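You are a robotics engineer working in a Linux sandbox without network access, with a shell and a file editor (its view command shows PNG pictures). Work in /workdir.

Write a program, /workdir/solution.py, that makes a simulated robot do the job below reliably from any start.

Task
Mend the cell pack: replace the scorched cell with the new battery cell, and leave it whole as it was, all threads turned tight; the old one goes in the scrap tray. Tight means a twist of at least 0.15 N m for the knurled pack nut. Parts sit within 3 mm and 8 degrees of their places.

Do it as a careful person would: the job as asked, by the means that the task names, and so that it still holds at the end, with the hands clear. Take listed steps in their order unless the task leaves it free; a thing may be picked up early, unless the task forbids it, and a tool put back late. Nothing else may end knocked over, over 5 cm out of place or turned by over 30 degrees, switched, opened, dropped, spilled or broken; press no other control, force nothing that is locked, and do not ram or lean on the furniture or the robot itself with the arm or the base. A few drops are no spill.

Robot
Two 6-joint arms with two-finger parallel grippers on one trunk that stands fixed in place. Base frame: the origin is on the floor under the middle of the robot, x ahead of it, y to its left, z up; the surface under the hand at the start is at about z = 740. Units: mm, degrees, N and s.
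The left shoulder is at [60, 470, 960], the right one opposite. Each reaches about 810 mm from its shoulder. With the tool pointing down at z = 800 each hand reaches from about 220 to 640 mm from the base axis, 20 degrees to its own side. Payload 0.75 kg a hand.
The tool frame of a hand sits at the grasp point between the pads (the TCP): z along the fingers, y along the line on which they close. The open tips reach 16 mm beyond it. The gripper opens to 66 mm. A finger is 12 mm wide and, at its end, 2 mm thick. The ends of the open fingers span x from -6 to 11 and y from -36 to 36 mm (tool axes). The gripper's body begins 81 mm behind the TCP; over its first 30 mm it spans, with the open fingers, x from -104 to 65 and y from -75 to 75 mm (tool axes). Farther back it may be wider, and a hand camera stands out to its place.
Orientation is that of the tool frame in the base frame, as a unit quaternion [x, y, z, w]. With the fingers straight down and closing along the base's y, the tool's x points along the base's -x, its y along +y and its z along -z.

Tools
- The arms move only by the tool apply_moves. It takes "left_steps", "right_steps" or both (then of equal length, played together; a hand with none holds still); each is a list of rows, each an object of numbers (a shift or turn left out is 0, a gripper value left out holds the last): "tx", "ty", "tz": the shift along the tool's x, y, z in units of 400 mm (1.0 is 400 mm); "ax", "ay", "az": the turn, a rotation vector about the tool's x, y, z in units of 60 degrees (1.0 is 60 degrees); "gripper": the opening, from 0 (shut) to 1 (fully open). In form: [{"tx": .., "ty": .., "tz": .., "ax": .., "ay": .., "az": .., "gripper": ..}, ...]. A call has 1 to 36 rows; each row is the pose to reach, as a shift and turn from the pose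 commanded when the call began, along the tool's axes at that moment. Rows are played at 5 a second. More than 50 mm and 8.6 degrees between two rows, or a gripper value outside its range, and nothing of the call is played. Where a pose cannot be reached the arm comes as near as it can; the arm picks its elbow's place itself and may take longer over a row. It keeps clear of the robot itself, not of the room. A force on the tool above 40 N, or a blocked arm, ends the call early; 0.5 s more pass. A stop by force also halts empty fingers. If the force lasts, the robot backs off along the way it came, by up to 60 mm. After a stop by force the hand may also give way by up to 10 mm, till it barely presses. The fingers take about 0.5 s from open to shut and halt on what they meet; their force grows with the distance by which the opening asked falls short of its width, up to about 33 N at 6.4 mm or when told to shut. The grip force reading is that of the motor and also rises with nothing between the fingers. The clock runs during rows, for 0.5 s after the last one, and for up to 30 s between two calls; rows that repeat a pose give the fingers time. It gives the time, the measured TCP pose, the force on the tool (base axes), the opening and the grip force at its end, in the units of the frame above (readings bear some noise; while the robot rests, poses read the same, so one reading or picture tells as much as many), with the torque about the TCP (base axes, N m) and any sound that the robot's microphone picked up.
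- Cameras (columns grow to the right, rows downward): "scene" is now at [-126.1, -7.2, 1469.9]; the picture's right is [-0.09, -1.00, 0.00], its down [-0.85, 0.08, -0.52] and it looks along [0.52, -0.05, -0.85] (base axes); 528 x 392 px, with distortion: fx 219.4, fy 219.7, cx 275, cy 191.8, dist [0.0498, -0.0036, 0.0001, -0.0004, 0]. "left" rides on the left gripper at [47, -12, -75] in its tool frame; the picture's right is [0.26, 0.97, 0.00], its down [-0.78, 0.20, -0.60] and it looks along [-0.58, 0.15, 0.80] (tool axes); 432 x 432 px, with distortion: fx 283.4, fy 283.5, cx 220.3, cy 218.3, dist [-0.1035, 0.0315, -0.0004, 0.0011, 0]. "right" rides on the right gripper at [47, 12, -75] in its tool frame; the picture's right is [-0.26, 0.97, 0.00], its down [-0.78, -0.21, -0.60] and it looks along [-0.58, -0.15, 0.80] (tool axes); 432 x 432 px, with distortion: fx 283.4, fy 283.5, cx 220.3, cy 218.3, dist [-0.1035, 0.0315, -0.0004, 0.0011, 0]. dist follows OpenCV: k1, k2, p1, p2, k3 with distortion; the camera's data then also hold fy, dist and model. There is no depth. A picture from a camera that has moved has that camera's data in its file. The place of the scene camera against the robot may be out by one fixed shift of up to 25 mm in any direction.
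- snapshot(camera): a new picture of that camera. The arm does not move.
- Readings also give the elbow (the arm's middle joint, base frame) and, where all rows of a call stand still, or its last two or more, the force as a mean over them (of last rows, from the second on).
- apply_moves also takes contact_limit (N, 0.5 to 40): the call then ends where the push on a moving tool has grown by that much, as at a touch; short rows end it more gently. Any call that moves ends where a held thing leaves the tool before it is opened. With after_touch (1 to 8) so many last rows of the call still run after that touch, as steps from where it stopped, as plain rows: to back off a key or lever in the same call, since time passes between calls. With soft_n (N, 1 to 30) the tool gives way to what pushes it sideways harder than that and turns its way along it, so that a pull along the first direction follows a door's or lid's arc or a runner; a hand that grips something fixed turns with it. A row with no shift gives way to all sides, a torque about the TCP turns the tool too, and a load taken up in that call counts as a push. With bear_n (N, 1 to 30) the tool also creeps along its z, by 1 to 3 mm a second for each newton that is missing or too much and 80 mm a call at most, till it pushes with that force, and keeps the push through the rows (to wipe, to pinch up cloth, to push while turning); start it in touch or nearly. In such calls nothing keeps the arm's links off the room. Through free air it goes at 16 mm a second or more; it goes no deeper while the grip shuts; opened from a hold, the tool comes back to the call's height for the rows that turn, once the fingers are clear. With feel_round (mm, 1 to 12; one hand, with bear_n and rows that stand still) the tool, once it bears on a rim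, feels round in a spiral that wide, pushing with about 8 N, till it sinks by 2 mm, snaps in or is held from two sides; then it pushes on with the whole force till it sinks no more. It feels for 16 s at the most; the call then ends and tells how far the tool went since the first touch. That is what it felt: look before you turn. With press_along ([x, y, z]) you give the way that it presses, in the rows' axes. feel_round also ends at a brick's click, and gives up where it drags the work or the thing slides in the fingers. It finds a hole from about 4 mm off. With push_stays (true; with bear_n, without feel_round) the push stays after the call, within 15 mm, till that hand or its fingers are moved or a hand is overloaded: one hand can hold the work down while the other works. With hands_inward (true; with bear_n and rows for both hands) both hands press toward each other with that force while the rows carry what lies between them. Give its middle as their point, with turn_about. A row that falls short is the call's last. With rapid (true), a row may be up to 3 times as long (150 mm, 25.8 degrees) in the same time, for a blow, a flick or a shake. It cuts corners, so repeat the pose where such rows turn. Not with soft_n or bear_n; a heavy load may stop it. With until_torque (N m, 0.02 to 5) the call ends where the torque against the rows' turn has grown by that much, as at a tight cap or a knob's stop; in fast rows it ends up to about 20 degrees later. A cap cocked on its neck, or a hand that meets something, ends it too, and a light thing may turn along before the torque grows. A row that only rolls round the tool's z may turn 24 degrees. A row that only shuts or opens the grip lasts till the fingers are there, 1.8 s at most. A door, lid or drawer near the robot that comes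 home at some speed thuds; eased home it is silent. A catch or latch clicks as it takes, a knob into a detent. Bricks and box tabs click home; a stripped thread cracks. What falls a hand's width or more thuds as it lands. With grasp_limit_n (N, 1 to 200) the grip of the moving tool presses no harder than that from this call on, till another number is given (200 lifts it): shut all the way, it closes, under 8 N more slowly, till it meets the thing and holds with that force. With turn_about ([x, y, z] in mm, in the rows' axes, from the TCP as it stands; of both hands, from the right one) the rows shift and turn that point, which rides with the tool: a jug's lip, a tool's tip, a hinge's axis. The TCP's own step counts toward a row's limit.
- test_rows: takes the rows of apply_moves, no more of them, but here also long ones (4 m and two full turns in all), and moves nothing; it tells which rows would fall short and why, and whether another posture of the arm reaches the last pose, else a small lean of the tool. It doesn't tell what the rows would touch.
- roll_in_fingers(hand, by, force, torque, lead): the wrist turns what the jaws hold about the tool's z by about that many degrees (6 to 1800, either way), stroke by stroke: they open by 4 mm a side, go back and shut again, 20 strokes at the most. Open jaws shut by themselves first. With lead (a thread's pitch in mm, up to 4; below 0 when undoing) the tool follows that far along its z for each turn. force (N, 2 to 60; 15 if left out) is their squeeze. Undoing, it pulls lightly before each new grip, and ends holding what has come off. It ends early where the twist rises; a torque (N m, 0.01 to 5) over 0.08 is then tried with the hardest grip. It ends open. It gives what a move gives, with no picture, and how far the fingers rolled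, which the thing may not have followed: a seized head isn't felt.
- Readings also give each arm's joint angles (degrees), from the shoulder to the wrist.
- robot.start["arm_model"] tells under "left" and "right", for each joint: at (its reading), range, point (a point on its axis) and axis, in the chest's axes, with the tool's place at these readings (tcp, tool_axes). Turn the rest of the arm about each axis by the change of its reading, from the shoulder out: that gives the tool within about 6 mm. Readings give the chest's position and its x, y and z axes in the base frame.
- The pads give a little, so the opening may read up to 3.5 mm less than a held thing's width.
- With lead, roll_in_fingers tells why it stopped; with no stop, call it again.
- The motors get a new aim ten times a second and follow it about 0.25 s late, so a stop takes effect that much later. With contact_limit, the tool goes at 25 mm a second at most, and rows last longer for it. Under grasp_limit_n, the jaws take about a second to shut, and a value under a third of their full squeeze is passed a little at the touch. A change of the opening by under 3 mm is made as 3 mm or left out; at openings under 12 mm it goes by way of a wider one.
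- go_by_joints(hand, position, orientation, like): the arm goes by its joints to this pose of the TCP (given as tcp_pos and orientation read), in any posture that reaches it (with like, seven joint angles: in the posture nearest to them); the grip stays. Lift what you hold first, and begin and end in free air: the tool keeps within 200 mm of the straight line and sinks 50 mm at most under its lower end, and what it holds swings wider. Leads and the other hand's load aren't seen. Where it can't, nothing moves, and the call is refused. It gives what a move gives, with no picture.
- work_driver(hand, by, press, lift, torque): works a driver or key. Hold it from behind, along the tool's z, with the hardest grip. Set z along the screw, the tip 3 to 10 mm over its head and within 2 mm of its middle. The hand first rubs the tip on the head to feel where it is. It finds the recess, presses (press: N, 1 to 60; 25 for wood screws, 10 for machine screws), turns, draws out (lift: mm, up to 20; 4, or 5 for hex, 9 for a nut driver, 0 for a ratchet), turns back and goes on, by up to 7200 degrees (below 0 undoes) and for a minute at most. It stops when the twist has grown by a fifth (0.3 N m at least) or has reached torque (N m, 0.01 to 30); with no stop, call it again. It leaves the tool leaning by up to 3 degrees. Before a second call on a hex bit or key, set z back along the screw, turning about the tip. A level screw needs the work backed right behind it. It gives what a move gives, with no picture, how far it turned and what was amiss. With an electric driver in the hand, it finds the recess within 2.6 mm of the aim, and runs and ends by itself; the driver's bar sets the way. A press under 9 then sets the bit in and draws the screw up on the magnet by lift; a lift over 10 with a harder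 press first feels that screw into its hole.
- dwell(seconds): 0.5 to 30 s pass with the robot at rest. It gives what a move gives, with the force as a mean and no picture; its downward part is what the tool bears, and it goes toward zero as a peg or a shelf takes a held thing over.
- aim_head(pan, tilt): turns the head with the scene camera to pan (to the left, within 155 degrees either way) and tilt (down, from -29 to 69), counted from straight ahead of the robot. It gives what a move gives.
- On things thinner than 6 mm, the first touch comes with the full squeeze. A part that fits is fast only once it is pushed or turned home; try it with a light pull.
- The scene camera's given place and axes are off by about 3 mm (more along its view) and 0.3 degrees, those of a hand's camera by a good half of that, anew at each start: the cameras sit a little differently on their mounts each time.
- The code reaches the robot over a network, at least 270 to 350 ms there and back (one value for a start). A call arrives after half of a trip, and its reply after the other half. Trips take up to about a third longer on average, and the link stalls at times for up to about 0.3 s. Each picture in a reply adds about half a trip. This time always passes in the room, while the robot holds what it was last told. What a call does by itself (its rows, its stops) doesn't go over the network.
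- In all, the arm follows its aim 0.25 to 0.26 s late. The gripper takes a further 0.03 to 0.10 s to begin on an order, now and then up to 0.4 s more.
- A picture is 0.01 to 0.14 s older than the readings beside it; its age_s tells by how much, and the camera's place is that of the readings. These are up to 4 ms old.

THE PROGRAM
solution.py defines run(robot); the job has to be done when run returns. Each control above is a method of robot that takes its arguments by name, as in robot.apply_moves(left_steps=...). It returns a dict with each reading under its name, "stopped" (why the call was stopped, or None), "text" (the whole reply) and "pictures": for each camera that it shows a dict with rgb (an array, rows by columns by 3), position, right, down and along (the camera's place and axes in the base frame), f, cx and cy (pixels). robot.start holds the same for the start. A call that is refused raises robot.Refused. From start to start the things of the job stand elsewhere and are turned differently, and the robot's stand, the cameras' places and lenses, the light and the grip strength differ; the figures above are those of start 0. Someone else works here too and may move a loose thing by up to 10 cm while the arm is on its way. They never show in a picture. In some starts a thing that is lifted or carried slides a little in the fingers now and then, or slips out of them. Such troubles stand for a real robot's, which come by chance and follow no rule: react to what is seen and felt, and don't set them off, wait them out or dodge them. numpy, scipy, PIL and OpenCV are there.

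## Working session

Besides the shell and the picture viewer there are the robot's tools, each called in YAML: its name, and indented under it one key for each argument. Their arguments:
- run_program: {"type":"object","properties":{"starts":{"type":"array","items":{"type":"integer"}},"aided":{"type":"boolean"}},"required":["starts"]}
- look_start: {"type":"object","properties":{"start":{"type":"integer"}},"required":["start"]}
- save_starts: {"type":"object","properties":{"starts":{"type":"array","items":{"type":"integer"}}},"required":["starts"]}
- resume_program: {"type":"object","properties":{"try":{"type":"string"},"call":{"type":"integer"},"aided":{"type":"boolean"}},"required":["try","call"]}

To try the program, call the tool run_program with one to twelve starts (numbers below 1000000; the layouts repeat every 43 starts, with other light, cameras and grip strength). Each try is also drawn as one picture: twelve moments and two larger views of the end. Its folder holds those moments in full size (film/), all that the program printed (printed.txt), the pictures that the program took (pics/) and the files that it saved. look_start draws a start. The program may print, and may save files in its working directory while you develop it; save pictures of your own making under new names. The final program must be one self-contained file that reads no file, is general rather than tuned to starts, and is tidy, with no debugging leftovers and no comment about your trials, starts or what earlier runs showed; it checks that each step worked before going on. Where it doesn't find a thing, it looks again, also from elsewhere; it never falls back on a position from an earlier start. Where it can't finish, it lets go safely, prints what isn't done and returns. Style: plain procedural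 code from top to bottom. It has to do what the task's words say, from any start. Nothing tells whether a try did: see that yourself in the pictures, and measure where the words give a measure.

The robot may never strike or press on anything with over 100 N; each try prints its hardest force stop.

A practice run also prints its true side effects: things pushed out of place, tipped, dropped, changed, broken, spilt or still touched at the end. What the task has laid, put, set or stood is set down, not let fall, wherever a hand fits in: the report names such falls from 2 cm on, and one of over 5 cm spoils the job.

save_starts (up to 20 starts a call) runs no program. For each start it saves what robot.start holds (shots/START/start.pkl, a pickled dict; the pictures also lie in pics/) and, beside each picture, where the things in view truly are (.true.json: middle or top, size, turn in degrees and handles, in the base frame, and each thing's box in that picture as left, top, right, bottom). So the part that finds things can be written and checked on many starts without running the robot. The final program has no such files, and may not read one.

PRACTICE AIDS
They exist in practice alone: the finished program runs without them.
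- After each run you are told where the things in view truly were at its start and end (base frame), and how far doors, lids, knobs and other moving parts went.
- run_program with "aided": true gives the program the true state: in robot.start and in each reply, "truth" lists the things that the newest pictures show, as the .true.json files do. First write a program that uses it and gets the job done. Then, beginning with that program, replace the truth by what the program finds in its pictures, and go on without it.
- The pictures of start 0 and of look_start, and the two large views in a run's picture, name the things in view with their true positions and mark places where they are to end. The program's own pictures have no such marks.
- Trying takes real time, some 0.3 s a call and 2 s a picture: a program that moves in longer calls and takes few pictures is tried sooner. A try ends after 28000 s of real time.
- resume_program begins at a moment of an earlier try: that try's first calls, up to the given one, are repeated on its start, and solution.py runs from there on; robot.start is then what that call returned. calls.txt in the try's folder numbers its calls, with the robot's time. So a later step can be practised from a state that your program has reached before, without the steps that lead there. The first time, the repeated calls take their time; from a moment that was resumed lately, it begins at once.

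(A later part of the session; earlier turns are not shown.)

```bash
cd /workdir && ls && wc -l src/* && cat src/i_task.py
```

```text
__pycache__
an1.py
an2.py
an3.py
an4.py
an5.py
an6.py
an7.py
build.py
crop.py
dev.py
e1.py
ed.py
final.py
final_049.py
final_053.py
g.sh
inject.py
lead.py
lib0.py
m8.py
m9.py
mock.py
mont.py
oldpics.py
ov.py
pics
plot.py
pv.py
runs
shots
solution.py
src
src_old
src_v2
src_v3
src_v4
src_v5
src_v6
start0
tr.py
v.py
vis0.py
w.sh
x.py
x10.py
x11.py
x12.py
x13.py
x14.py
x15.py
x2.py
x3.py
x4.py
x5.py
x6.py
x7.py
x8.py
x9.py
y.py
  212 src/a_geom.py
   62 src/b_vis.py
  225 src/c_model.py
   90 src/d_find.py
  201 src/e_move.py
  130 src/f_room.py
  333 src/g_look.py
  235 src/h_handle.py
  589 src/i_task.py
 2077 total
# ---------------------------------------------------------------- holding the pack

def above_pack(pack, limit=REACH - 8):
    """The hands that can work on the pack from straight above, the nearer first."""
    xy = pack[:2, 3]
    return sorted((hand for hand in HANDS if reaches(hand, upright(xy, TABLE_Z + 130, outward(hand, xy)), limit=limit)),
                  key=lambda hand: norm(xy - shoulder(hand)[:2]))


def side_grasp(pack, way, back=0.0, up=0.0, tilt=78.0):
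    """The holding hand, pointing along a heading, on two flats of the top or on its way there."""
    middle = carry(pack, [0, 0, GRIPS["pack"]["height"]])
    return upright(middle[:2] - (5 + back) * toward(way), middle[2] + up, way, tilt) @ shift(-3, 0, -TIP)


def stroke_range(hand, pack, way):
    """The widest run of facings through which a hand can turn the nut while the other holds the pack."""
    boxes, points = hand_boxes(GRIPS["nut"]["opening"]), obstacles("pack", "nut", "old", "new")
    nut, best, streak = pack @ shift(z=NUT_Z), [0], []
    for facing in outward(hand, pack[:3, 3]) + np.arange(-160, 161, 10):
        free = abs(wrap(facing - way)) < 125 and room([grasp_on("nut", nut, facing)], boxes, points) > 15
        streak = streak + [facing] if free else []
        best = max(best, streak, key=len)
    half = min((best[-1] - best[0]) / 2, 80)
    return np.mean(best) - half, np.mean(best) + half


def plan_hold(pack, limit, least=0):
    """The best way for one hand to hold the pack from the side while the other turns the nut."""
    plans, boxes = [], hand_boxes(FULL_OPEN)
    for worker in above_pack(pack, limit):
        holder = other_than(worker)
        for way in heading(pack[:3, 0]) + np.arange(30, 390, 60):
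            poses = [side_grasp(pack, way), side_grasp(pack, way, 25, 14), side_grasp(pack, way, 50, 70)]
            if not all(reaches(holder, pose, True, min(limit + 8, REACH + 3)) for pose in poses):
                continue
            wrists = np.array([posture(holder, pose)[3:5] for pose in poses])
            free = room(poses, boxes, obstacles("pack", "nut", "old", "new"))
            if abs(wrists[:, 1]).max() > 100 or free < least:
                continue
            first, last = stroke_range(worker, pack, way)
            in_way = [name for name in ("new", "old", "nut") if name in PLACES
                      and room(poses, boxes, carry(PLACES[name], OUTLINES[name])) < 18]
            cost = (2 * max(0, 15 - free) + 8 * len(in_way) + (160 - last + first) / 5
                    + max(0, norm(pack[:2, 3] - shoulder(worker)[:2]) - 520) / 12)
            if last - first >= 60:
                plans.append(dict(cost=cost, worker=worker, holder=holder, way=way, stroke=(first, last),
                                  in_way=in_way, pack=pack))
    return min(plans, key=lambda plan: plan["cost"], default=None)


def shift_pack(place):
    """Move the whole pack, and keep count of how far the hands have moved it."""
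    hand = bring("pack", [place])
    STATE["shifted"] += pose_error(place, ARMS[hand]["taken from"])
    must_see(hand, "pack")


def arrange_pack():
    """Where the hands can't both get at the whole pack, shift it a little."""
    pack, best, lowest_cost = PLACES["pack"], PLACES["pack"], np.inf
    shifts = [(0, 0), (0, 12), (18, 0), (18, 12), (32, 0), (32, 18), (50, 20), (70, 0), (70, 40), (110, 30)]
    for radius, angle in shifts:
        for offset, spin in product(np.unique(ring(radius, 0, 8 if radius < 40 else 16), axis=0), {angle, -angle}):
            place = shift(*offset) @ pack @ turn(z=spin)
            gap = norm(obstacles("pack")[:, :2] - place[:2, 3], axis=1).min()
            plan = plan_hold(place, REACH - 8 - 4 * (radius + angle > 0)) if gap > 50 or radius == 0 else None
            cost = plan["cost"] + 6 * (radius + angle > 0) + (radius + angle) / 6 if plan else np.inf
            if cost < lowest_cost:
                best, lowest_cost = place, cost
        if lowest_cost < 18 + radius:
            break
    trace("ARRANGE", pose_error(best, pack))
    if norm(pose_error(best, pack)) > 1:
        shift_pack(best)


def put_pack_back():
    """Undo a large shift of the pack."""
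    x, y, *_, angle = STATE["shifted"]
    if np.hypot(x, y) > 42 or abs(angle) > 24:
        locate("pack")
        shift_pack(shift(-x, -y) @ PLACES["pack"] @ turn(z=-angle))


def prepare_hold():
    """Plan the hold, and clear loose things out of the holding hand's way."""
    locate("pack")
    if {"nut", "old"} <= FITTED:
        arrange_pack()
    plan = plan_hold(PLACES["pack"], REACH - 8) or plan_hold(PLACES["pack"], REACH + 2, -8)
    require(plan, "the hands can't both get at the pack")
    trace("PLAN", plan["cost"], plan["worker"], plan["way"], *plan["stroke"], plan["in_way"])
    STATE["reserved"] = hand_points(side_grasp(PLACES["pack"], plan["way"]))
    for name in plan["in_way"]:
        stage(name, plan["worker"])
    return plan


def hold_pack(plan):
    """Take the top by two flats from the side, and press the pack lightly onto the mat."""
    hand, planned = plan["holder"], plan["pack"]
    for each in HANDS:
        go_home(each)
    grip(hand, FULL_OPEN)
    swing(hand, side_grasp(planned, plan["way"], 50, 70))
    STATE["holder"] = hand
    move(hand, side_grasp(planned, plan["way"], 50, 30, 62))
    require(sight(hand, "pack") and norm(pose_error(PLACES["pack"], planned)) < 15, "the pack is not where it was")
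    trace("SIDE", pose_error(PLACES["pack"], planned), joints(hand))
    settle(hand, side_grasp(PLACES["pack"], plan["way"], 25, 14), 2, 4)
    settle(hand, side_grasp(PLACES["pack"], plan["way"]), 1, 2)
    require(abs(grip(hand, 0) + 1.5 - GRIPS["pack"]["width"]) < 3, "the holding hand missed the pack's top")
    for _ in range(8):
        play(hand, [shift(z=-3) @ ARMS[hand]["aim"]])
        trace("press", lack(hand, side_grasp(PLACES["pack"], plan["way"])), reading(hand, "wrist_force"))
        if pushing(hand) > TOUCH - 1:
            break


def release_pack():
    """Open the holding hand and raise its fingers by the wrist, so that they can't sag under the top's rim."""
    hand = STATE["holder"]
    if hand:
        go_home(other_than(hand))
        start = tool(hand)
        grip(hand, FULL_OPEN)
        for rise in (8, 16, 26):
            steer(hand, shift(z=rise) @ start)
        move(hand, shift(*-25 * toward(facing_of(start)), TABLE_Z + 155 - start[2, 3]) @ start)
        swing(hand, home(hand))
        STATE["holder"] = None


# ---------------------------------------------------------------- the nut

PITCH = 0.8
THREAD = 6.0        # turns from where the nut meets the top to the rod's tip
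TIGHT = 0.15
WRIST_FRICTION = 0.04


def regrip_nut(hand, facing):
    """Open, roll the wrist back, and take the nut again on the rod's axis."""
    grip(hand, GRIPS["nut"]["opening"])
    roll(hand, wrap(facing_of(tool(hand)) - facing), 23)
    picture = look(hand)
    seen, share, _ = fit(picture, model_of("pack"), inv(picture["pose"]) @ PLACES["pack"], picture["hiding"],
                         (5, 5, 3, 1, 1, 3), (10, 6, 4, 3, 3), shift(z=NUT_Z))
    require(share > 0.45, "the pack has shifted in the holding hand")
    PLACES["pack"] = picture["pose"] @ seen
    trace("regrip", share, PLACES["pack"][:3, 3], lean_of(PLACES["pack"]), heading(PLACES["pack"][:3, 0]))
    rise = np.clip(PITCH * STATE["turns"], -0.5, 4.5)
    settle(hand, grasp_on("nut", PLACES["pack"] @ shift(z=NUT_Z + rise - 1), facing), 0.8, 1.5)
    require(abs(grip(hand, 0) + 1.2 - GRIPS["nut"]["width"]) < 2.5, "the fingers missed the nut")


def nut_lifts(hand):
    """Pull lightly on the nut; tell whether it came away, and ease off again if it didn't."""
    aim = ARMS[hand]["aim"]

    def height():
        return tool(hand)[2, 3] - tool(STATE["holder"])[2, 3]

    start = height()
    withdraw(hand, 7)
    for _ in range(10):
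        trace("pull", height() - start, reading(hand, "wrist_force"), tool(STATE["holder"])[2, 3])
        if height() - start > 5:
            return True
        if pushing(hand) < -TOUCH - 1:
            break
        play(hand, [shift(z=3.5) @ ARMS[hand]["aim"]])
    play(hand, [aim, aim])
    return False


def twist(hand):
    """The torque with which the hand tightens, less the friction of its wrist."""
    return reading(hand, "moment")[2] - WRIST_FRICTION


def reach_for_nut(hand, facing):
    travel(hand, grasp_on("nut", PLACES["pack"] @ shift(z=NUT_Z + 45), facing), GRIPS["nut"]["opening"])
    must_see(hand, "pack")
    settle(hand, grasp_on("nut", PLACES["pack"] @ shift(z=NUT_Z + 24), facing), 1.5)
    approach(hand, grasp_on("nut", PLACES["pack"] @ shift(z=NUT_Z + 1), facing), 1.5)


def unscrew(hand, first, last):
    """Undo the nut stroke by stroke until it lifts off, and stand it on the mat."""
    while STATE["turns"] < 16:
        regrip_nut(hand, first)
        roll(hand, first - last)
        trace("UNDO", STATE["turns"], twist(hand), pushing(hand), reading(hand, "width"))
        held = inv(tool(hand)) @ PLACES["pack"] @ shift(z=ROD_Z - 1.5)
        STATE["turns"] += (last - first) / 360
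        if STATE["turns"] > THREAD - 2 and nut_lifts(hand):
            ARMS[hand].update(load="nut", held=shift(y=-held[1, 3]) @ held)
            FITTED.discard("nut")
            back_off(hand, 8)
            move(hand, within_reach(hand, shift(z=20) @ tool(hand)))
            park(hand)
            return
    raise Setback("the nut doesn't come off")


def take_off_nut():
    if "nut" in FITTED:
        plan = prepare_hold()
        hold_pack(plan)
        reach_for_nut(plan["worker"], plan["stroke"][0])
        unscrew(plan["worker"], *plan["stroke"])
        release_pack()


def strain(hand, target):
    """Turn on in short steps, by no more than the pads may slip; tell whether the nut bore a twist."""
    for _ in range(8):
        play(hand, [ARMS[hand]["aim"] @ turn(z=5)] * 4)
        trace("strain", twist(hand), twist(STATE["holder"]), reading(hand, "width"))
        if twist(hand) >= target:
            return True
    return False


def screw_down(hand, first, last):
    """Run the nut down stroke by stroke, and tighten it twice over; give the twist that it bore last."""
    margins, goes, stiff = [1.5, 1.8, 1.7, 1.5, 1.3, 1.2, 1.1], 0, False
    while STATE["turns"] > -THREAD and goes < len(margins):
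        regrip_nut(hand, last)
        if not stiff:
            stiff = roll(hand, last - first, 12, until_torque=TIGHT)["stopped"] or twist(hand) > 1.3 * TIGHT
        elif STATE["turns"] > 2:
            stiff = strain(hand, 1.5 * TIGHT)
            if stiff:
                unscrew(hand, first, last)
                raise Setback("the nut jammed on its way down")
        elif strain(hand, margins[goes] * TIGHT) and goes:
            return twist(hand)
        else:
            goes += 1
        STATE["turns"] -= abs(wrap(last - facing_of(tool(hand)))) / 360
        trace("SCREW", STATE["turns"], goes, twist(hand), twist(STATE["holder"]), pushing(hand), reading(hand, "width"))
    raise Setback("the nut is not tight")


def put_on_nut():
    plan = prepare_hold()
    hand, (first, last) = plan["worker"], plan["stroke"]
    if "nut" not in FITTED:
        have_ready("nut", [hand], any_grasp, hand_points(side_grasp(plan["pack"], plan["way"]), FULL_OPEN + 12))
    hold_pack(plan)
    if "nut" in FITTED:
        reach_for_nut(hand, last)
    else:
        fetch("nut", [hand], any_grasp, [0])
        start_nut(hand, last, last - first)
    print(f"the nut bears a twist of {screw_down(hand, first, last):.2f} N m")
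    clear_hands()


def start_nut(hand, facing, span):
    """Set the nut on the rod's tip and turn it until the thread holds it."""
    for miss in MISSES:
        seat = aim_at_pack(hand, shift(z=ROD_Z), facing, [(0, 38)])
        goal = seat @ shift(*miss)
        settle(hand, shift(z=16) @ goal, 1.5, depth=ARMS[hand]["held"][2, 3])
        approach(hand, shift(z=3) @ goal, 0.6, ARMS[hand]["held"][2, 3])
        lower(hand, goal[2, 3])
        roll(hand, span, 12, until_torque=0.17)
        trace("START", lack(hand, goal), pushing(hand), twist(hand))
        if not nut_lifts(hand):
            FITTED.add("nut")
            STATE["turns"] = THREAD - span / 360
            return
    raise Setback("the nut doesn't catch the thread")


# ---------------------------------------------------------------- the top and the cells

MISSES = [(0, 0), (0, 0), (1.8, 0), (-1.8, 0), (0, 1.8), (0, -1.8), (3.5, 0), (-3.5, 0)]   # aims, try by try


def seated(pack, seat, held, facing=None):
    """The tool's pose with a held part in its seat; a round part may be turned to suit a facing."""
    pose = pack @ seat @ inv(held)
    return pose if facing is None else pack @ seat @ turn(z=facing - facing_of(pose)) @ inv(held)


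def aim_at_pack(hand, seat, facing, standoffs):
    """Look at the pack and the load from a standoff (aside, above); give the tool's pose with the load in its seat."""
    for _ in range(3):
        planned = PLACES["pack"]
        goal = seated(planned, seat, ARMS[hand]["held"], facing)
        travel(hand, freest(hand, [goal @ shift(aside, 0, -above) for aside, above in standoffs]))
        must_see(hand, "pack")
        require(abs(pose_error(PLACES["pack"], planned)[5]) < 25, "the pack has been turned")
        goal = seated(PLACES["pack"], seat, ARMS[hand]["held"], facing)
        require(reaches(hand, goal), "the pack is out of the hand's reach")
        require(lean_of(goal) > 170, f"{TITLES[ARMS[hand]['load']]} has pivoted in the fingers")
        if norm(pose_error(PLACES["pack"], planned)) < 8:
            return goal
    raise Setback("the pack doesn't stay in place")


def insert(hand, seat, facing, standoffs, entry):
    """Lower the load into its seat, whose mouth is entry above it; where it sticks, lift it and aim again."""
    arm = ARMS[hand]
    name = arm["load"]
    for miss in MISSES:
        aim_at_pack(hand, seat, facing, standoffs)
        goal = aim_at_pack(hand, seat, facing, [(0, entry + 18)]) @ shift(*miss)
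        depth = arm["held"][2, 3]
        settle(hand, shift(z=entry + 15) @ goal, 1.5, 4, depth)
        approach(hand, shift(z=entry + 2.5) @ goal, 0.8, depth)
        left = lower(hand, goal[2, 3], 3.5)
        trace("INSERT", name, miss, left, lack(hand, goal, depth))
        if left < 3.5:
            FITTED.add(name)
            let_go(hand)
            return
        back_off(hand, entry + 4 - left, depth)
    raise Setback(f"{TITLES[name]} doesn't go into its place")


def have_ready(name, hands, suits=any_grasp, avoid=DECK):
    """See to it that one of some hands can take a loose thing from straight above."""
    locate(name)
    if not stands(PLACES[name]):
        stand_up(name)
    if not plan_grasp(name, hands, suits, [0], avoid)[0]:
        stage(name, hands[0])


def cell_facing(hand):
    """The facing from which the fingers fit beside the scorched cell's place, with its cup in view."""
    radial = outward(hand, PLACES["pack"][:3, 3])
    return radial + np.clip(wrap(heading(PLACES["pack"][:3, 0]) + 180 - radial), -160, 160)


def working_hands():
    locate("pack")
    hands = above_pack(PLACES["pack"]) or above_pack(PLACES["pack"], REACH + 4)
    require(hands, "no hand reaches the pack from above")
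    return hands


def take_off_top():
    if "top" not in FITTED:
        return
    hand = working_hands()[0]
    facings = heading(PLACES["pack"][:3, 0]) + np.arange(30, 390, 60)
    planned = PLACES["pack"]
    grasp = roomiest(hand, [grasp_on("pack", planned, f) for f in facings], hand_boxes(FULL_OPEN), obstacles("pack"))
    require(grasp is not None, "no hand can get at the pack's top")
    make_way(hand)
    travel(hand, grasp @ shift(z=-55), FULL_OPEN)
    must_see(hand, "pack")
    require(norm(pose_error(PLACES["pack"], planned)) < 15, "the pack is not where it was")
    STATE["top's heading"] = heading(PLACES["pack"][:3, 0])
    take(hand, "top", PLACES["pack"] @ shift(z=TOP_Z), PLACES["pack"] @ inv(planned) @ grasp, ROD_Z - TOP_Z)
    move(hand, within_reach(hand, shift(z=20) @ tool(hand)))
    park(hand)


def tray_places():
    """Places on the tray's floor, out of the holding hand's way and the middle first."""
    points = sorted(grid(range(-40, 41, 20), [-24, 0, 24], [4]), key=norm)
    places = [PLACES["tray"] @ shift(*point) for point in points]
    return [p for p in places if norm(STATE["reserved"] - carry(p, [0, 0, CELL_H]), axis=1).min() > 50]


def inspect_pack(hand):
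    """Look at the pack from above and note which parts are in it.

    The frame of the open pack is turned so that its first cup is the one without a sound cell.
    """
    require(view(hand, carry(PLACES["pack"], [0, 0, TOP_Z]), 75), "no hand can get a view of the pack")
    picture = look(hand)
    if "top" in STATE["fallen"] and ground_is(picture, GREEN, carry(PLACES["pack"], [0, 0, TOP_Z + 15]), 22) > 0.3:
        FITTED.add("top")
    if not sight(hand, "pack", picture):
        picture = must_see(hand, "pack")
    pack = PLACES["pack"]
    if "top" in FITTED:
        seen = {"nut": ground_is(picture, GREY, carry(pack, [0, 0, ROD_Z + 10]), 10) > 0.6}
        trace("nut seen", ground_is(picture, GREY, carry(pack, [0, 0, ROD_Z + 10]), 10))
    else:
        sound = [white_end(picture, pack @ shift(*cup, FLOOR_Z)) for cup in CUPS]
        require(sum(sound) >= 2, "the pack lacks a sound cell")
        pack = PLACES["pack"] = pack @ turn(z=120 * np.argmin(sound))
        dark = ground_is(picture, GREY, carry(pack, [*CUPS[0], FLOOR_Z + CELL_H - 1.5]), 7)
        trace("old seen", dark)
        seen = {"new": all(sound), "old": dark > 0.75 and not all(sound)}
    for name, there in seen.items():
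        if there:
            FITTED.add(name)
            PLACES.pop(name, None)
        elif name in FITTED:
            FITTED.discard(name)
            STATE["fallen"].add(name)
    STATE["fallen"] -= FITTED


def take_out_old():
    if "old" not in FITTED:
        return
    have_ready("new", working_hands())
    hand = min(working_hands(), key=lambda hand: norm(PLACES["tray"][:3, 3] - shoulder(hand)))
    inspect_pack(hand)
    require("old" in FITTED, "the scorched cell is not in the pack")
    planned, seat = PLACES["pack"], shift(*CUPS[0], FLOOR_Z)
    travel(hand, grasp_on("old", planned @ seat, cell_facing(hand)) @ shift(z=-58), GRIPS["old"]["opening"])
    must_see(hand, "pack")
    require(norm(pose_error(PLACES["pack"], planned)) < 15, "the pack is not where it was")
    cell = PLACES["pack"] @ seat
    take(hand, "old", cell, grasp_on("old", cell, cell_facing(hand)), RIM_Z - FLOOR_Z + 10)
    move(hand, within_reach(hand, freest(hand, [tool(hand) @ shift(x, 0, -15) for x in (35, 22, 10)])), step=15)
    if placing(hand, "old", ARMS[hand]["held"], tray_places()) is None:
        park(hand, shoulder(other_than(hand)))
    else:
        set_down(hand, tray_places(), RED)
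        check_scrapped(hand)


def in_tray(name):
    return (abs(middle_of(name, inv(PLACES["tray"]) @ PLACES[name])[:2]) < [66, 51]).all()


def check_scrapped(hand):
    """See that the scorched cell is in the tray, or else that it has not toppled out of it."""
    if sight(hand, "old"):
        require(in_tray("old"), "the scorched cell is beside the tray")
    else:
        STATE["missed at"] = PLACES.pop("old")[:2, 3]
        go_home(hand)
        survey()
        beside = [place for place in strays() if norm(place - PLACES["tray"][:3, 3]) < 170]
        require(not beside, "the scorched cell has fallen out of the tray")
    STATE["scrapped"] = True


def put_in_new():
    if "new" in FITTED:
        return
    hands, seat = working_hands(), shift(*CUPS[0], FLOOR_Z)
    have_ready("new", hands)
    hand = fetch("new", hands, any_grasp, [0])
    insert(hand, seat, cell_facing(hand), [(45, 45), (45, 80), (30, 45), (45, 110)], RIM_Z - FLOOR_Z)
    inspect_pack(hand)
    require("new" in FITTED, "the pack doesn't show three plus ends")


def top_gap(hand):
    """How far the top sits above its seat, at its highest corner."""
    picture = look(hand)
    seen = recognise(picture, "pack")
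    require(seen is not None, "the pack's top is not to be made out")
    pose = picture["pose"] @ seen
    trace("GAP", pose[2, 3] - TABLE_Z, lean_of(pose))
    return pose[2, 3] - TABLE_Z + 30 * np.radians(lean_of(pose))


def put_on_top():
    hands = working_hands()
    if "top" not in FITTED:
        seat = shift(z=TOP_Z) @ turn(z=120 * round((STATE["top's heading"] - heading(PLACES["pack"][:3, 0])) / 120))
        boxes, points = hand_boxes(FULL_OPEN), obstacles("pack", "top")

        def seats(hand, held):
            return roomiest(hand, [seated(PLACES["pack"], seat, held)], boxes, points) is not None

        have_ready("top", hands, seats)
        hands = [fetch("top", hands, seats, [0])]
        insert(hands[0], seat, None, [(-35, 52), (-35, 80), (0, 60)], ROD_Z - TOP_Z)
    else:
        inspect_pack(hands[0])
    if top_gap(hands[0]) > 4:
        take_off_top()
        raise Setback("the top didn't sit down on the cells")


def scrap_old():
    if STATE["scrapped"]:
        return
    examine("old")
    if not in_tray("old"):
        STATE["reserved"] = DECK
        hands, places = nearest_hands(PLACES["tray"][:3, 3]), tray_places()
        if not plan_grasp("old", hands, lambda hand, held: placing(hand, "old", held, places) is not None, TILTS)[0]:
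            stage("old", hands[0])
        check_scrapped(bring("old", places, RED))


# ---------------------------------------------------------------- the job

def get_bearings():
    """Find the things with the scene camera, and calibrate both arms on the pack."""
    for hand in HANDS:
        go_home(hand)
    PLACES.pop("pack", None)
    survey()
    for pan in (0, 35, -35):
        if not {"pack", "tray"} <= set(PLACES):
            call("aim_head", pan=pan, tilt=58)
            survey()
    require({"pack", "tray"} <= set(PLACES), "the pack or the tray is not to be seen")
    scene_pack = PLACES["pack"]
    for hand in HANDS:
        calibrate_arm(hand)
    stayed = [spot for spot in spots(overview(), "pack") if norm(spot[:2, 3] - scene_pack[:2, 3]) < 6]
    require(stayed, "the pack was moved during the calibration")
    join_frames(scene_pack)
    survey()


def clear_hands():
    """Set down what is held, let go of the pack, and bring both hands home."""
    for hand in HANDS:
        if hand != STATE["holder"] and norm(lack(hand, home(hand))) > 40:
            if ARMS[hand]["load"] in FITTED or not ARMS[hand]["load"]:
                grip(hand, max(reading(hand, "width") + 12, 33))
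            back_off(hand, 25)
            if ARMS[hand]["load"]:
                park(hand)
            go_home(hand)
            swing(hand, home(hand))
    release_pack()


def begin(robot):
    start = robot.start
    for store in (STATE, PLACES, FITTED):
        store.clear()
    FITTED.update(("old", "top", "nut"))
    STATE.update({"robot": robot, "reply": start, "chest": shift(*start["chest position"]), "holder": None,
                  "scene shift": np.zeros(2), "reserved": DECK, "blocked": [], "scrapped": False, "turns": 0,
                  "shifted": np.zeros(6), "fallen": set(), "missed at": np.array([350.0, 0.0])})
    for hand in HANDS:
        ARMS[hand] = dict(model=start["arm_model"][hand], offsets=np.zeros(6), mount=MOUNTS[hand],
                          bias=np.zeros(3), seen=None, load=None, held=None)
        ARMS[hand]["aim"] = read_pose(hand)
        calibrate_mount(hand, classify(start["pictures"][hand]))


STEPS = [(get_bearings, "find the things"), (take_off_nut, "take the nut off"), (take_off_top, "take the top off"),
         (take_out_old, "take the scorched cell out"), (put_in_new, "put the new cell in"),
         (put_on_top, "put the top back"), (put_on_nut, "screw the nut tight"),
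         (scrap_old, "put the scorched cell in the scrap tray"), (put_pack_back, "put the pack back"),
         (clear_hands, "bring the hands clear")]


def take_stock():
    """After a setback, look over the table and into the pack, and find what has fallen."""
    survey()
    inspect_pack(working_hands()[0])
    if "old" in STATE["fallen"]:
        STATE["fallen"].discard("old")
        locate("old")
    for name in sorted(STATE["fallen"]):
        stand_up(name)


def persist(step, tries=7):
    """Do a step; after a setback, empty the hands, take stock and begin it again."""
    for attempt in range(tries):
        try:
            if attempt:
                clear_hands()
            if attempt and step not in (get_bearings, clear_hands):
                take_stock()
            step()
            return True
        except (Setback, STATE["robot"].Refused, LookupError, ValueError) as trouble:
            print(trouble)
            trace("SETBACK", trouble)
    return False


def run(robot):
    begin(robot)
    for done, (step, _) in enumerate(STEPS):
        trace_step(done)
        if not persist(step):
            persist(clear_hands, 2)
            print("not done:", "; ".join(words for _, words in STEPS[done:]))
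            return
    print("the pack is mended")
```

```bash
cd /workdir && cat src/e_move.py src/h_handle.py
```

```text
# ---------------------------------------------------------------- moving

TOUCH = 7.0     # a push that exceeds the joints' friction


def call(name, **arguments):
    """Call the robot and keep its readings."""
    reply = getattr(STATE["robot"], name)(**arguments)
    if "left_tcp_pos" in reply:
        STATE["reply"] = reply
        for arm in ARMS.values():
            arm["seen"] = None
    return reply


def reading(hand, name):
    return STATE["reply"][hand + "_" + name]


def joints(hand):
    return np.array(reading(hand, "joint angles"))[JOINTS]


def read_pose(hand):
    """The tool's pose as the motors tell it; the camera's place tells it most finely."""
    arm = ARMS[hand]
    if arm["seen"] is not None:
        return arm["seen"]
    return frame(Rotation.from_quat(reading(hand, "orientation")).as_matrix(), reading(hand, "tcp_pos") + arm["bias"])


def angles(hand):
    """The joint readings, as finely as they are known."""
    return inverse(hand, read_pose(hand), joints(hand))


def tool(hand):
    """The tool's true pose."""
    return forward(hand, angles(hand) + ARMS[hand]["offsets"])[0]


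def lack(hand, goal, depth=TIP):
    """What a point on the tool's axis lacks to its goal: shifts and turns in the tool's axes."""
    error = inv(tool(hand) @ shift(z=depth)) @ goal @ shift(z=depth)
    return np.r_[error[:3, 3] @ error[:3, :3], turn_of(error)]


def pushing(hand):
    """The force with which the tool presses downward, friction included."""
    return reading(hand, "wrist_force")[2]


def play(hand, aims, opening=None, **options):
    """Command poses as the motors reckon them, keep track of the last, and notice a lost load."""
    arm = ARMS[hand]
    rows = []
    for aim in aims:
        step = inv(arm["aim"]) @ aim
        values = np.r_[step[:3, 3] / 400, turn_of(step) / 60]
        rows.append(dict(zip(("tx", "ty", "tz", "ax", "ay", "az"), map(float, values))))
        if opening is not None:
            rows[-1]["gripper"] = float(np.clip(opening / FULL_OPEN, 0, 1))
    reply = call("apply_moves", **{hand + "_steps": rows}, **options)
    reply["arrived"] = not (reply["stopped"] or "out of reach" in reply["text"])
    pose, lead = read_pose(hand), np.zeros(6)
    if reply["arrived"]:
        lead = np.clip(pose_error(aims[-1], pose), [-12, -12, -22, -3, -3, -3], [12, 12, 32, 3, 3, 3])
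        trace_if(abs(lead - pose_error(aims[-1], pose)).max() > 0, "clipped", hand, pose_error(aims[-1], pose))
    arm["aim"] = frame(turn(*lead[3:])[:3, :3] @ pose[:3, :3], pose[:3, 3] + lead[:3])
    if arm["load"] and reading(hand, "width") < 0.6 * GRIPS[arm["load"]]["width"]:
        name, arm["load"] = arm["load"], None
        FITTED.discard(name)
        STATE["fallen"].add(name)
        lose(name, pose, f"{TITLES[name]} slipped out of the fingers")
    return reply


def glide(hand, q, opening=None, step=30.0):
    """Command a straight line to the pose of joint angles q."""
    aims = [within_reach(hand, aim, REACH + 7) for aim in line(hand, ARMS[hand]["aim"], forward(hand, q)[0], step)]
    return all(play(hand, aims[max(k - 1, 0):k + 20], opening)["arrived"] for k in range(0, len(aims), 20))


def move(hand, goal, opening=None, step=30.0):
    """Go straight to a true pose, allowing for the friction in the shoulder."""
    near = norm(lack(hand, goal)[3:]) < 45
    q = inverse(hand, goal, joints(hand) if near else None) - ARMS[hand]["offsets"]
    q[1] += np.interp(q[1] - joints(hand)[1], [-0.5, 0.5], [-0.9, -0.1])
    return glide(hand, q, opening, step)


def swing(hand, goal):
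    """Go by the joints to a true pose; this lets the wrist bend the other way, and sets the command anew.

    A wide swing goes in stages, each of which keeps near its straight line.
    """
    start, end = joints(hand), inverse(hand, goal) - ARMS[hand]["offsets"]
    for t in fractions(abs(end - start).max() / 100):
        q = start + (end - start) * t
        aim = forward(hand, q)[0]
        reply = call("go_by_joints", hand=hand, position=aim[:3, 3].tolist(), like=np.insert(q, 2, 0.0).tolist(),
                     orientation=Rotation.from_matrix(aim[:3, :3]).as_quat().tolist())
        ARMS[hand]["aim"] = read_pose(hand) if reply["stopped"] else aim
        trace("SWING", hand, joints(hand) - q, q[4])
        require(not reply["stopped"], f"the {hand} arm met something")


def steer(hand, goal, depth=TIP, advance=0.0):
    """Swivel the wrist to bring a point of the tool onto the goal's axis, and advance along it.

    The wrist makes the fine moves because the shoulder and the elbow stick and slip.
    """
    error = lack(hand, goal, depth)
    swivel = np.degrees(0.8 * np.array([-error[1], error[0]]) / (WRIST + depth))
    spin = error[5] * (abs(error[5]) > 0.4)
    aims = [shift(*goal[:3, 2] * advance * t) @ ARMS[hand]["aim"]
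            @ shift(z=-WRIST) @ turn(*swivel * t, spin * t) @ shift(z=WRIST)
            for t in fractions(max(abs(advance) / 4, abs(spin) / 6))]
    going = play(hand, aims)["arrived"]
    trace("steer", hand, lack(hand, goal, depth), reading(hand, "wrist_force"), turn_of(inv(read_pose(hand)) @ ARMS[hand]["aim"]))
    return going and norm(reading(hand, "wrist_force") * np.array([0.7, 0.7, 1])) < 16


def settle(hand, goal, near=1.0, along=3.0, depth=TIP):
    """Go to a true pose in free air and correct the soft joints' lag."""
    going = norm(lack(hand, goal)) < 12 or move(hand, goal)
    for _ in range(10):
        error, wrist = lack(hand, goal, depth), lack(hand, goal, -WRIST)
        if not going:
            break
        if norm(wrist[:2]) > 4 + near or abs(error[2]) > along + 3:
            q = angles(hand)
            change = inverse(hand, goal, q) - ARMS[hand]["offsets"] - q
            going = glide(hand, inverse(hand, ARMS[hand]["aim"], q) + change, step=8) and abs(pushing(hand)) < 14
            trace("shove", hand, lack(hand, goal, depth), reading(hand, "wrist_force"))
        elif norm(error[:2]) > near or abs(error[2]) > along or abs(error[5]) > 0.5 + near:
            going = steer(hand, goal, depth, error[2] * (abs(error[2]) > along))
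        else:
            break
    error = lack(hand, goal, depth)
    require(norm(error[:2]) < near + 2.5 and abs(error[2]) < along + 3, f"the {hand} hand can't get to its place")


def approach(hand, goal, near=0.8, depth=TIP):
    """Advance along the goal's axis to the goal or to a touch; give the distance that is left."""
    patience = 3
    for _ in range(20):
        error = lack(hand, goal, depth)
        patience -= error[2] < 1.2
        if patience < 0 or (error[2] < 1.2 and norm(error[:2]) < near) or pushing(hand) > TOUCH + 2:
            break
        if not steer(hand, goal, depth, np.interp(error[2], [1.1, 1.2, 6, 12, 40], [0, 1.5, 3.5, 5, 20])):
            break
    return lack(hand, goal, depth)[2]


def lower(hand, height, stride=8.0):
    """Go down until the tool presses, or well past a height; give how far above that it stopped."""
    for _ in range(25):
        left = tool(hand)[2, 3] - height
        trace("lower", hand, left, reading(hand, "wrist_force"))
        if pushing(hand) > TOUCH + 3 * (left > 3) or left < -8:
            break
        drop = np.clip(left / 2, 3, stride)
        play(hand, [shift(z=-drop * t) @ ARMS[hand]["aim"] for t in fractions(drop / 4)])
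    return tool(hand)[2, 3] - height


def withdraw(hand, distance):
    """Draw back along the tool's axis, after taking up the slack of shoulder and elbow."""
    aim = ARMS[hand]["aim"]
    start = inverse(hand, aim, joints(hand))
    end = inverse(hand, shift(*tool(hand)[:3, 2] * -distance) @ aim, start)
    slack = np.array([0, 0.7, 0.5, 0, 0, 0])
    slack = np.clip(end - start, -slack, slack)
    play(hand, [forward(hand, start + slack + (end - start) * t)[0] for t in (0, 0, 0.5, 1)])


def back_off(hand, distance, depth=TIP):
    """Go back along the tool's axis, keeping a point of the tool on its line."""
    start = tool(hand)
    withdraw(hand, 5)
    for _ in range(16):
        if lack(hand, start)[2] > distance or not steer(hand, start, depth, -6):
            break
    return lack(hand, start)[2] > distance


def roll(hand, angle, step=15.0, **options):
    """Turn the wrist about the tool's axis; a positive angle tightens."""
    return play(hand, [ARMS[hand]["aim"] @ turn(z=angle * t) for t in fractions(abs(angle) / step)], **options)


def grip(hand, opening):
    """Set the fingers, and give the width at which they come to rest."""
    if opening > 0:
        ARMS[hand]["load"] = None
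    play(hand, [ARMS[hand]["aim"]] * 3, opening)
    return reading(hand, "width")


# ---------------------------------------------------------------- picking and placing

TILTS = (0, 15, 30, 45)     # how far the hand may lean to take a thing


def grasp_on(name, pose, facing, tilt=0.0):
    x, y, z = carry(pose, [0, 0, GRIPS[name]["height"]])
    z = max(z, TABLE_Z + 10.5) + abs(tilt) / 20
    return upright((x, y), z, facing, tilt) @ shift(-GRIPS[name]["aside"], 0, -TIP / 2)


def roomiest(hand, poses, boxes, points, least=6.0):
    """Of the poses that the hand can get to, the one with the most room and the least turn of the wrist."""
    best, most = None, -np.inf
    for pose in poses:
        if lowest(pose, boxes)[2:9].min() > 2 and reaches(hand, pose):
            free = room([pose, pose @ shift(z=-25)], boxes, points)
            worth = min(free, 30) - abs(wrap(facing_of(pose) - outward(hand, pose[:3, 3]))) / 40
            worth -= abs(wrap(facing_of(pose) - facing_of(ARMS[hand]["aim"]))) / 30
            if free > least and worth > most:
                best, most = pose, worth
    return best


def placing(hand, name, held, places):
    """The tool's pose to put a held thing at the first of some places that allows it.

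    The thing goes on its foot, or on its side where the hand can't lean that far.
    """
    boxes, points = hand_boxes(GRIPS[name]["opening"], name, held), obstacles(name)
    tilt, rest = heading([-held[2, 2], -held[0, 2]]), np.eye(4)
    if not -48 < tilt < GRIPS[name]["lean"]:
        short = tilt - np.clip(tilt - np.sign(tilt) * (70 if name == "top" else 90), -40, GRIPS[name]["lean"])
        rest = turn(*held[1, :3] * short)
        rest = shift(*-middle_of(name, rest)[:2], -underside(name, rest)) @ rest
    for place in places:
        turns = [0] if name == "pack" else range(0, 360, 20)
        pose = roomiest(hand, [place @ turn(z=a) @ rest @ inv(held) for a in turns], boxes, points)
        if pose is not None:
            return pose
    return None


def free_places(name, hands, near):
    """Bare places on the mat that some hands reach from above, the nearest first.

    What stays there while the pack is held keeps out of the holding hand's way.
    """
    places = grid(range(240, 600, 20), range(-420, 421, 20), [TABLE_Z])
    for hand in hands:
        places = places[abs(norm(places[:, :2] - shoulder(hand)[:2], axis=1) - 430) < 135]
    taken = np.vstack([obstacles(*[arm["load"] for arm in ARMS.values()]), *STATE["blocked"]])
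    gaps = cKDTree(taken[:, :2]).query(places[:, :2])[0]
    if "nut" in FITTED or name in ("nut", "old"):
        gaps = np.minimum(gaps, cKDTree(STATE["reserved"][:, :2]).query(places[:, :2])[0] - 20)
    order = np.argsort(norm(places[:, :2] - near[:2], axis=1) + 8 * np.maximum(70 - gaps, 0))
    bare = (p for p in places[order[gaps[order] > 40]] if ground_is(STATE["scene"], MAT, p, 45) > 0.8)
    return [shift(*p) for p in islice(bare, 25)]


def any_grasp(_hand, _held):
    return True


def plan_grasp(name, hands, suits, tilts, avoid=DECK):
    """A hand and a grasp on a loose thing that suit what is to follow, at the first tilt that has one.

    A fallen cell may also be taken farther down than at its plus end.
    """
    pose, slides = PLACES[name], [0]
    facings = heading(pose[:3, 0]) + np.arange(30, 390, 60 if name in ("pack", "top") else 15)
    if 14 < lean_of(pose) < 166 and name != "top":
        facings, slides = heading(pose[:3, 2]) + np.array([0, 180]), [0] if name == "nut" else [0, 23, 42]
    boxes = hand_boxes(GRIPS[name]["opening"], gap=GRIPS[name]["width"])
    points = np.vstack([avoid, obstacles(name, "pack" if pose[2, 3] > TABLE_Z + TOP_Z else name)])
    for least, slide, tilt, hand in product([6, 0][:len(tilts)], slides, tilts, hands):
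        grasps = [grasp_on(name, pose @ shift(z=-slide), facing, tilt) for facing in facings]
        for _ in range(len(grasps) if len(grasps) <= 6 else 1):
            grasp = roomiest(hand, grasps, boxes, points, least)
            if grasp is not None and suits(hand, inv(grasp) @ pose):
                return hand, grasp
            grasps = [g for g in grasps if g is not grasp]
    return None, None


def must_see(hand, name):
    """Note where a thing stands, looking again from farther back if it is not in view; give the picture."""
    for back in (0, 70):
        if back:
            move(hand, within_reach(hand, tool(hand) @ shift(15, 0, -back)))
        picture = look(hand)
        if sight(hand, name, picture):
            return picture
    lose(name, PLACES[name], f"{TITLES[name]} is not where it was")


def take(hand, name, pose, grasp, lift):
    """Close the fingers on a thing that has just been seen, and lift it."""
    arm = ARMS[hand]
    settle(hand, grasp @ shift(z=-26), 1.5)
    require(approach(hand, grasp) < 4, f"the fingers met something beside {TITLES[name]}")
    width = grip(hand, 0)
    if abs(width + 1.5 - GRIPS[name]["width"]) > 3:
        lose(name, pose, f"the fingers missed {TITLES[name]}")
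    held = inv(tool(hand)) @ pose
    pinched = carry(held, [0, 0, GRIPS[name]["height"]])
    arm["load"], arm["held"], arm["taken from"] = name, shift(y=-pinched[1]) @ held, pose
    trace("TAKE", hand, name, width, pinched)
    require(back_off(hand, lift, max(TIP, held[2, 3])), f"{TITLES[name]} doesn't lift")
    FITTED.discard(name)
    PLACES.pop(name, None)


def fetch(name, hands, suits, tilts=TILTS):
    """Pick up a loose thing, following it if it has been moved; give the hand that has it."""
    for tolerance in (12, 12, 18, 24):
        locate(name)
        hand, grasp = plan_grasp(name, hands, suits, tilts)
        require(hand, f"no hand can get at {TITLES[name]}")
        planned = PLACES[name]
        make_way(hand)
        travel(hand, grasp @ shift(z=-50), GRIPS[name]["opening"])
        must_see(hand, name)
        require(stands(PLACES[name]) or not stands(planned), f"{TITLES[name]} has fallen over")
        before, now = middle_of(name, planned), middle_of(name, PLACES[name])
        axes = [pose[:3, 0 if name in ("pack", "top") else 2] for pose in (planned, PLACES[name])]
        if norm(now - before) + np.degrees(norm(axes[1] - axes[0])) < tolerance:
            spin = turn(z=np.degrees(np.cross(*axes)[2]))
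            take(hand, name, PLACES[name], shift(*now) @ spin @ shift(*-before) @ grasp, 6)
            return hand
    raise Setback(f"{TITLES[name]} doesn't stay in place")


def let_go(hand):
    grip(hand, GRIPS[ARMS[hand]["load"]]["opening"])
    back_off(hand, 24)
    move(hand, within_reach(hand, tool(hand) @ shift(z=-22)))


def set_down(hand, places, ground=MAT):
    """Stand the load at one of some places, and open the fingers once the ground bears it."""
    arm = ARMS[hand]
    name = arm["load"]
    for _ in range(3):
        planned = placing(hand, name, arm["held"], places)
        require(planned is not None, f"there is no place for {TITLES[name]}")
        place = planned @ arm["held"]
        travel(hand, shift(z=22 if ground == MAT else 55) @ planned)
        picture = look(hand)
        goal = place @ inv(arm["held"])
        if norm(pose_error(goal, planned)[3:]) < 8 and reaches(hand, goal, limit=REACH + 7):
            break
    else:
        raise Setback(f"{TITLES[name]} doesn't sit still in the fingers")
    if name != "pack" and ground_is(picture, ground, place[:3, 3], GRIPS[name]["width"] / 2 + 12) < 0.6:
        STATE["blocked"].append(place[:3, 3])
        raise Setback(f"the place for {TITLES[name]} has changed")
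    settle(hand, shift(z=18) @ goal, 5, 8)
    require(lower(hand, goal[2, 3]) < 8, f"{TITLES[name]} met something on its way down")
    trace("DOWN", hand, name, pose_error(tool(hand) @ arm["held"], place))
    PLACES[name] = shift(*place[:3, 3]) @ bearing(name, place) if stands(place) else place
    let_go(hand)


def park(hand, near=None):
    """Stand the load on the mat near a place, or near where it is, and see that it stays."""
    name = ARMS[hand]["load"]
    set_down(hand, free_places(name, [hand], tool(hand)[:3, 3] if near is None else near))
    must_see(hand, name)


def bring(name, places, ground=MAT):
    """Move a loose thing to one of some places; give the hand that did it."""
    hands = nearest_hands(places[0][:3, 3])
    hand = fetch(name, hands, lambda hand, held: placing(hand, name, held, places) is not None)
    set_down(hand, places, ground)
    return hand


def stage(name, hand):
    """Move a loose thing to where a hand can take it from above."""
    places = free_places(name, HANDS, PLACES[name][:3, 3])[:8] + free_places(name, [hand], PLACES[name][:3, 3])
    require(places, "the mat has no free place")
    must_see(bring(name, sorted(places, key=lambda p: norm(p[:3, 3] - PLACES[name][:3, 3]))), name)




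# ---------------------------------------------------------------- fallen things

def find_plus_end():
    """Look at an end of the lying new cell to tell which way round it lies."""
    boxes = hand_boxes(FULL_OPEN)
    for hand in nearest_hands(PLACES["new"][:3, 3]):
        poses = [upright(carry(cell, [0, 0, CELL_H])[:2] - back * toward(facing), TABLE_Z + back + 20, facing)
                 for cell in (PLACES["new"], PLACES["new"] @ END_FOR_END) if cell[2, 2] > -0.2 for back in (50, 110)
                 for facing in heading(cell[:3, 2]) + np.array([150, 180, 210])]
        pose = roomiest(hand, poses, boxes, obstacles())
        if pose is not None:
            make_way(hand)
            travel(hand, pose, FULL_OPEN)
            picture = must_see(hand, "new")
            along = picture["pose"][:3, 2]
            near = min(PLACES["new"], PLACES["new"] @ END_FOR_END, key=lambda cell: cell[:3, 2] @ along)
            PLACES["new"] = near if white_end(picture, near) else near @ END_FOR_END
            return
    raise Setback("the ends of the new cell can't be seen")


def stand_up(name):
    """Bring a thing that has fallen back onto its foot on the mat, by a quarter turn at a time."""
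    STATE["fallen"].add(name)
    for _ in range(5):
        examine(name)
        hands = nearest_hands(PLACES[name][:3, 3])
        lean, height = lean_of(PLACES[name]), PLACES[name][2, 3] - TABLE_Z
        trace("FALLEN", name, lean, PLACES[name][:3, 3])
        if stands(PLACES[name]) and height < 20:
            STATE["fallen"].discard(name)
            return
        if name == "new":
            find_plus_end()
        places = {hand: free_places(name, [hand], PLACES[name][:3, 3]) for hand in HANDS}

        def rights(hand, held):
            pose = placing(hand, name, held, places[hand])
            return pose is not None and lean_of(pose @ held) < max(5, lean - (100 if name == "top" else 75))

        tilts = (0, 45, -30, -40, 50, -20)
        if plan_grasp(name, hands, rights, tilts)[0]:
            hand = fetch(name, hands, rights, tilts)
        else:
            hand = fetch(name, hands, any_grasp)
        set_down(hand, places[hand])
    raise Setback(f"{TITLES[name]} doesn't stand up")
```

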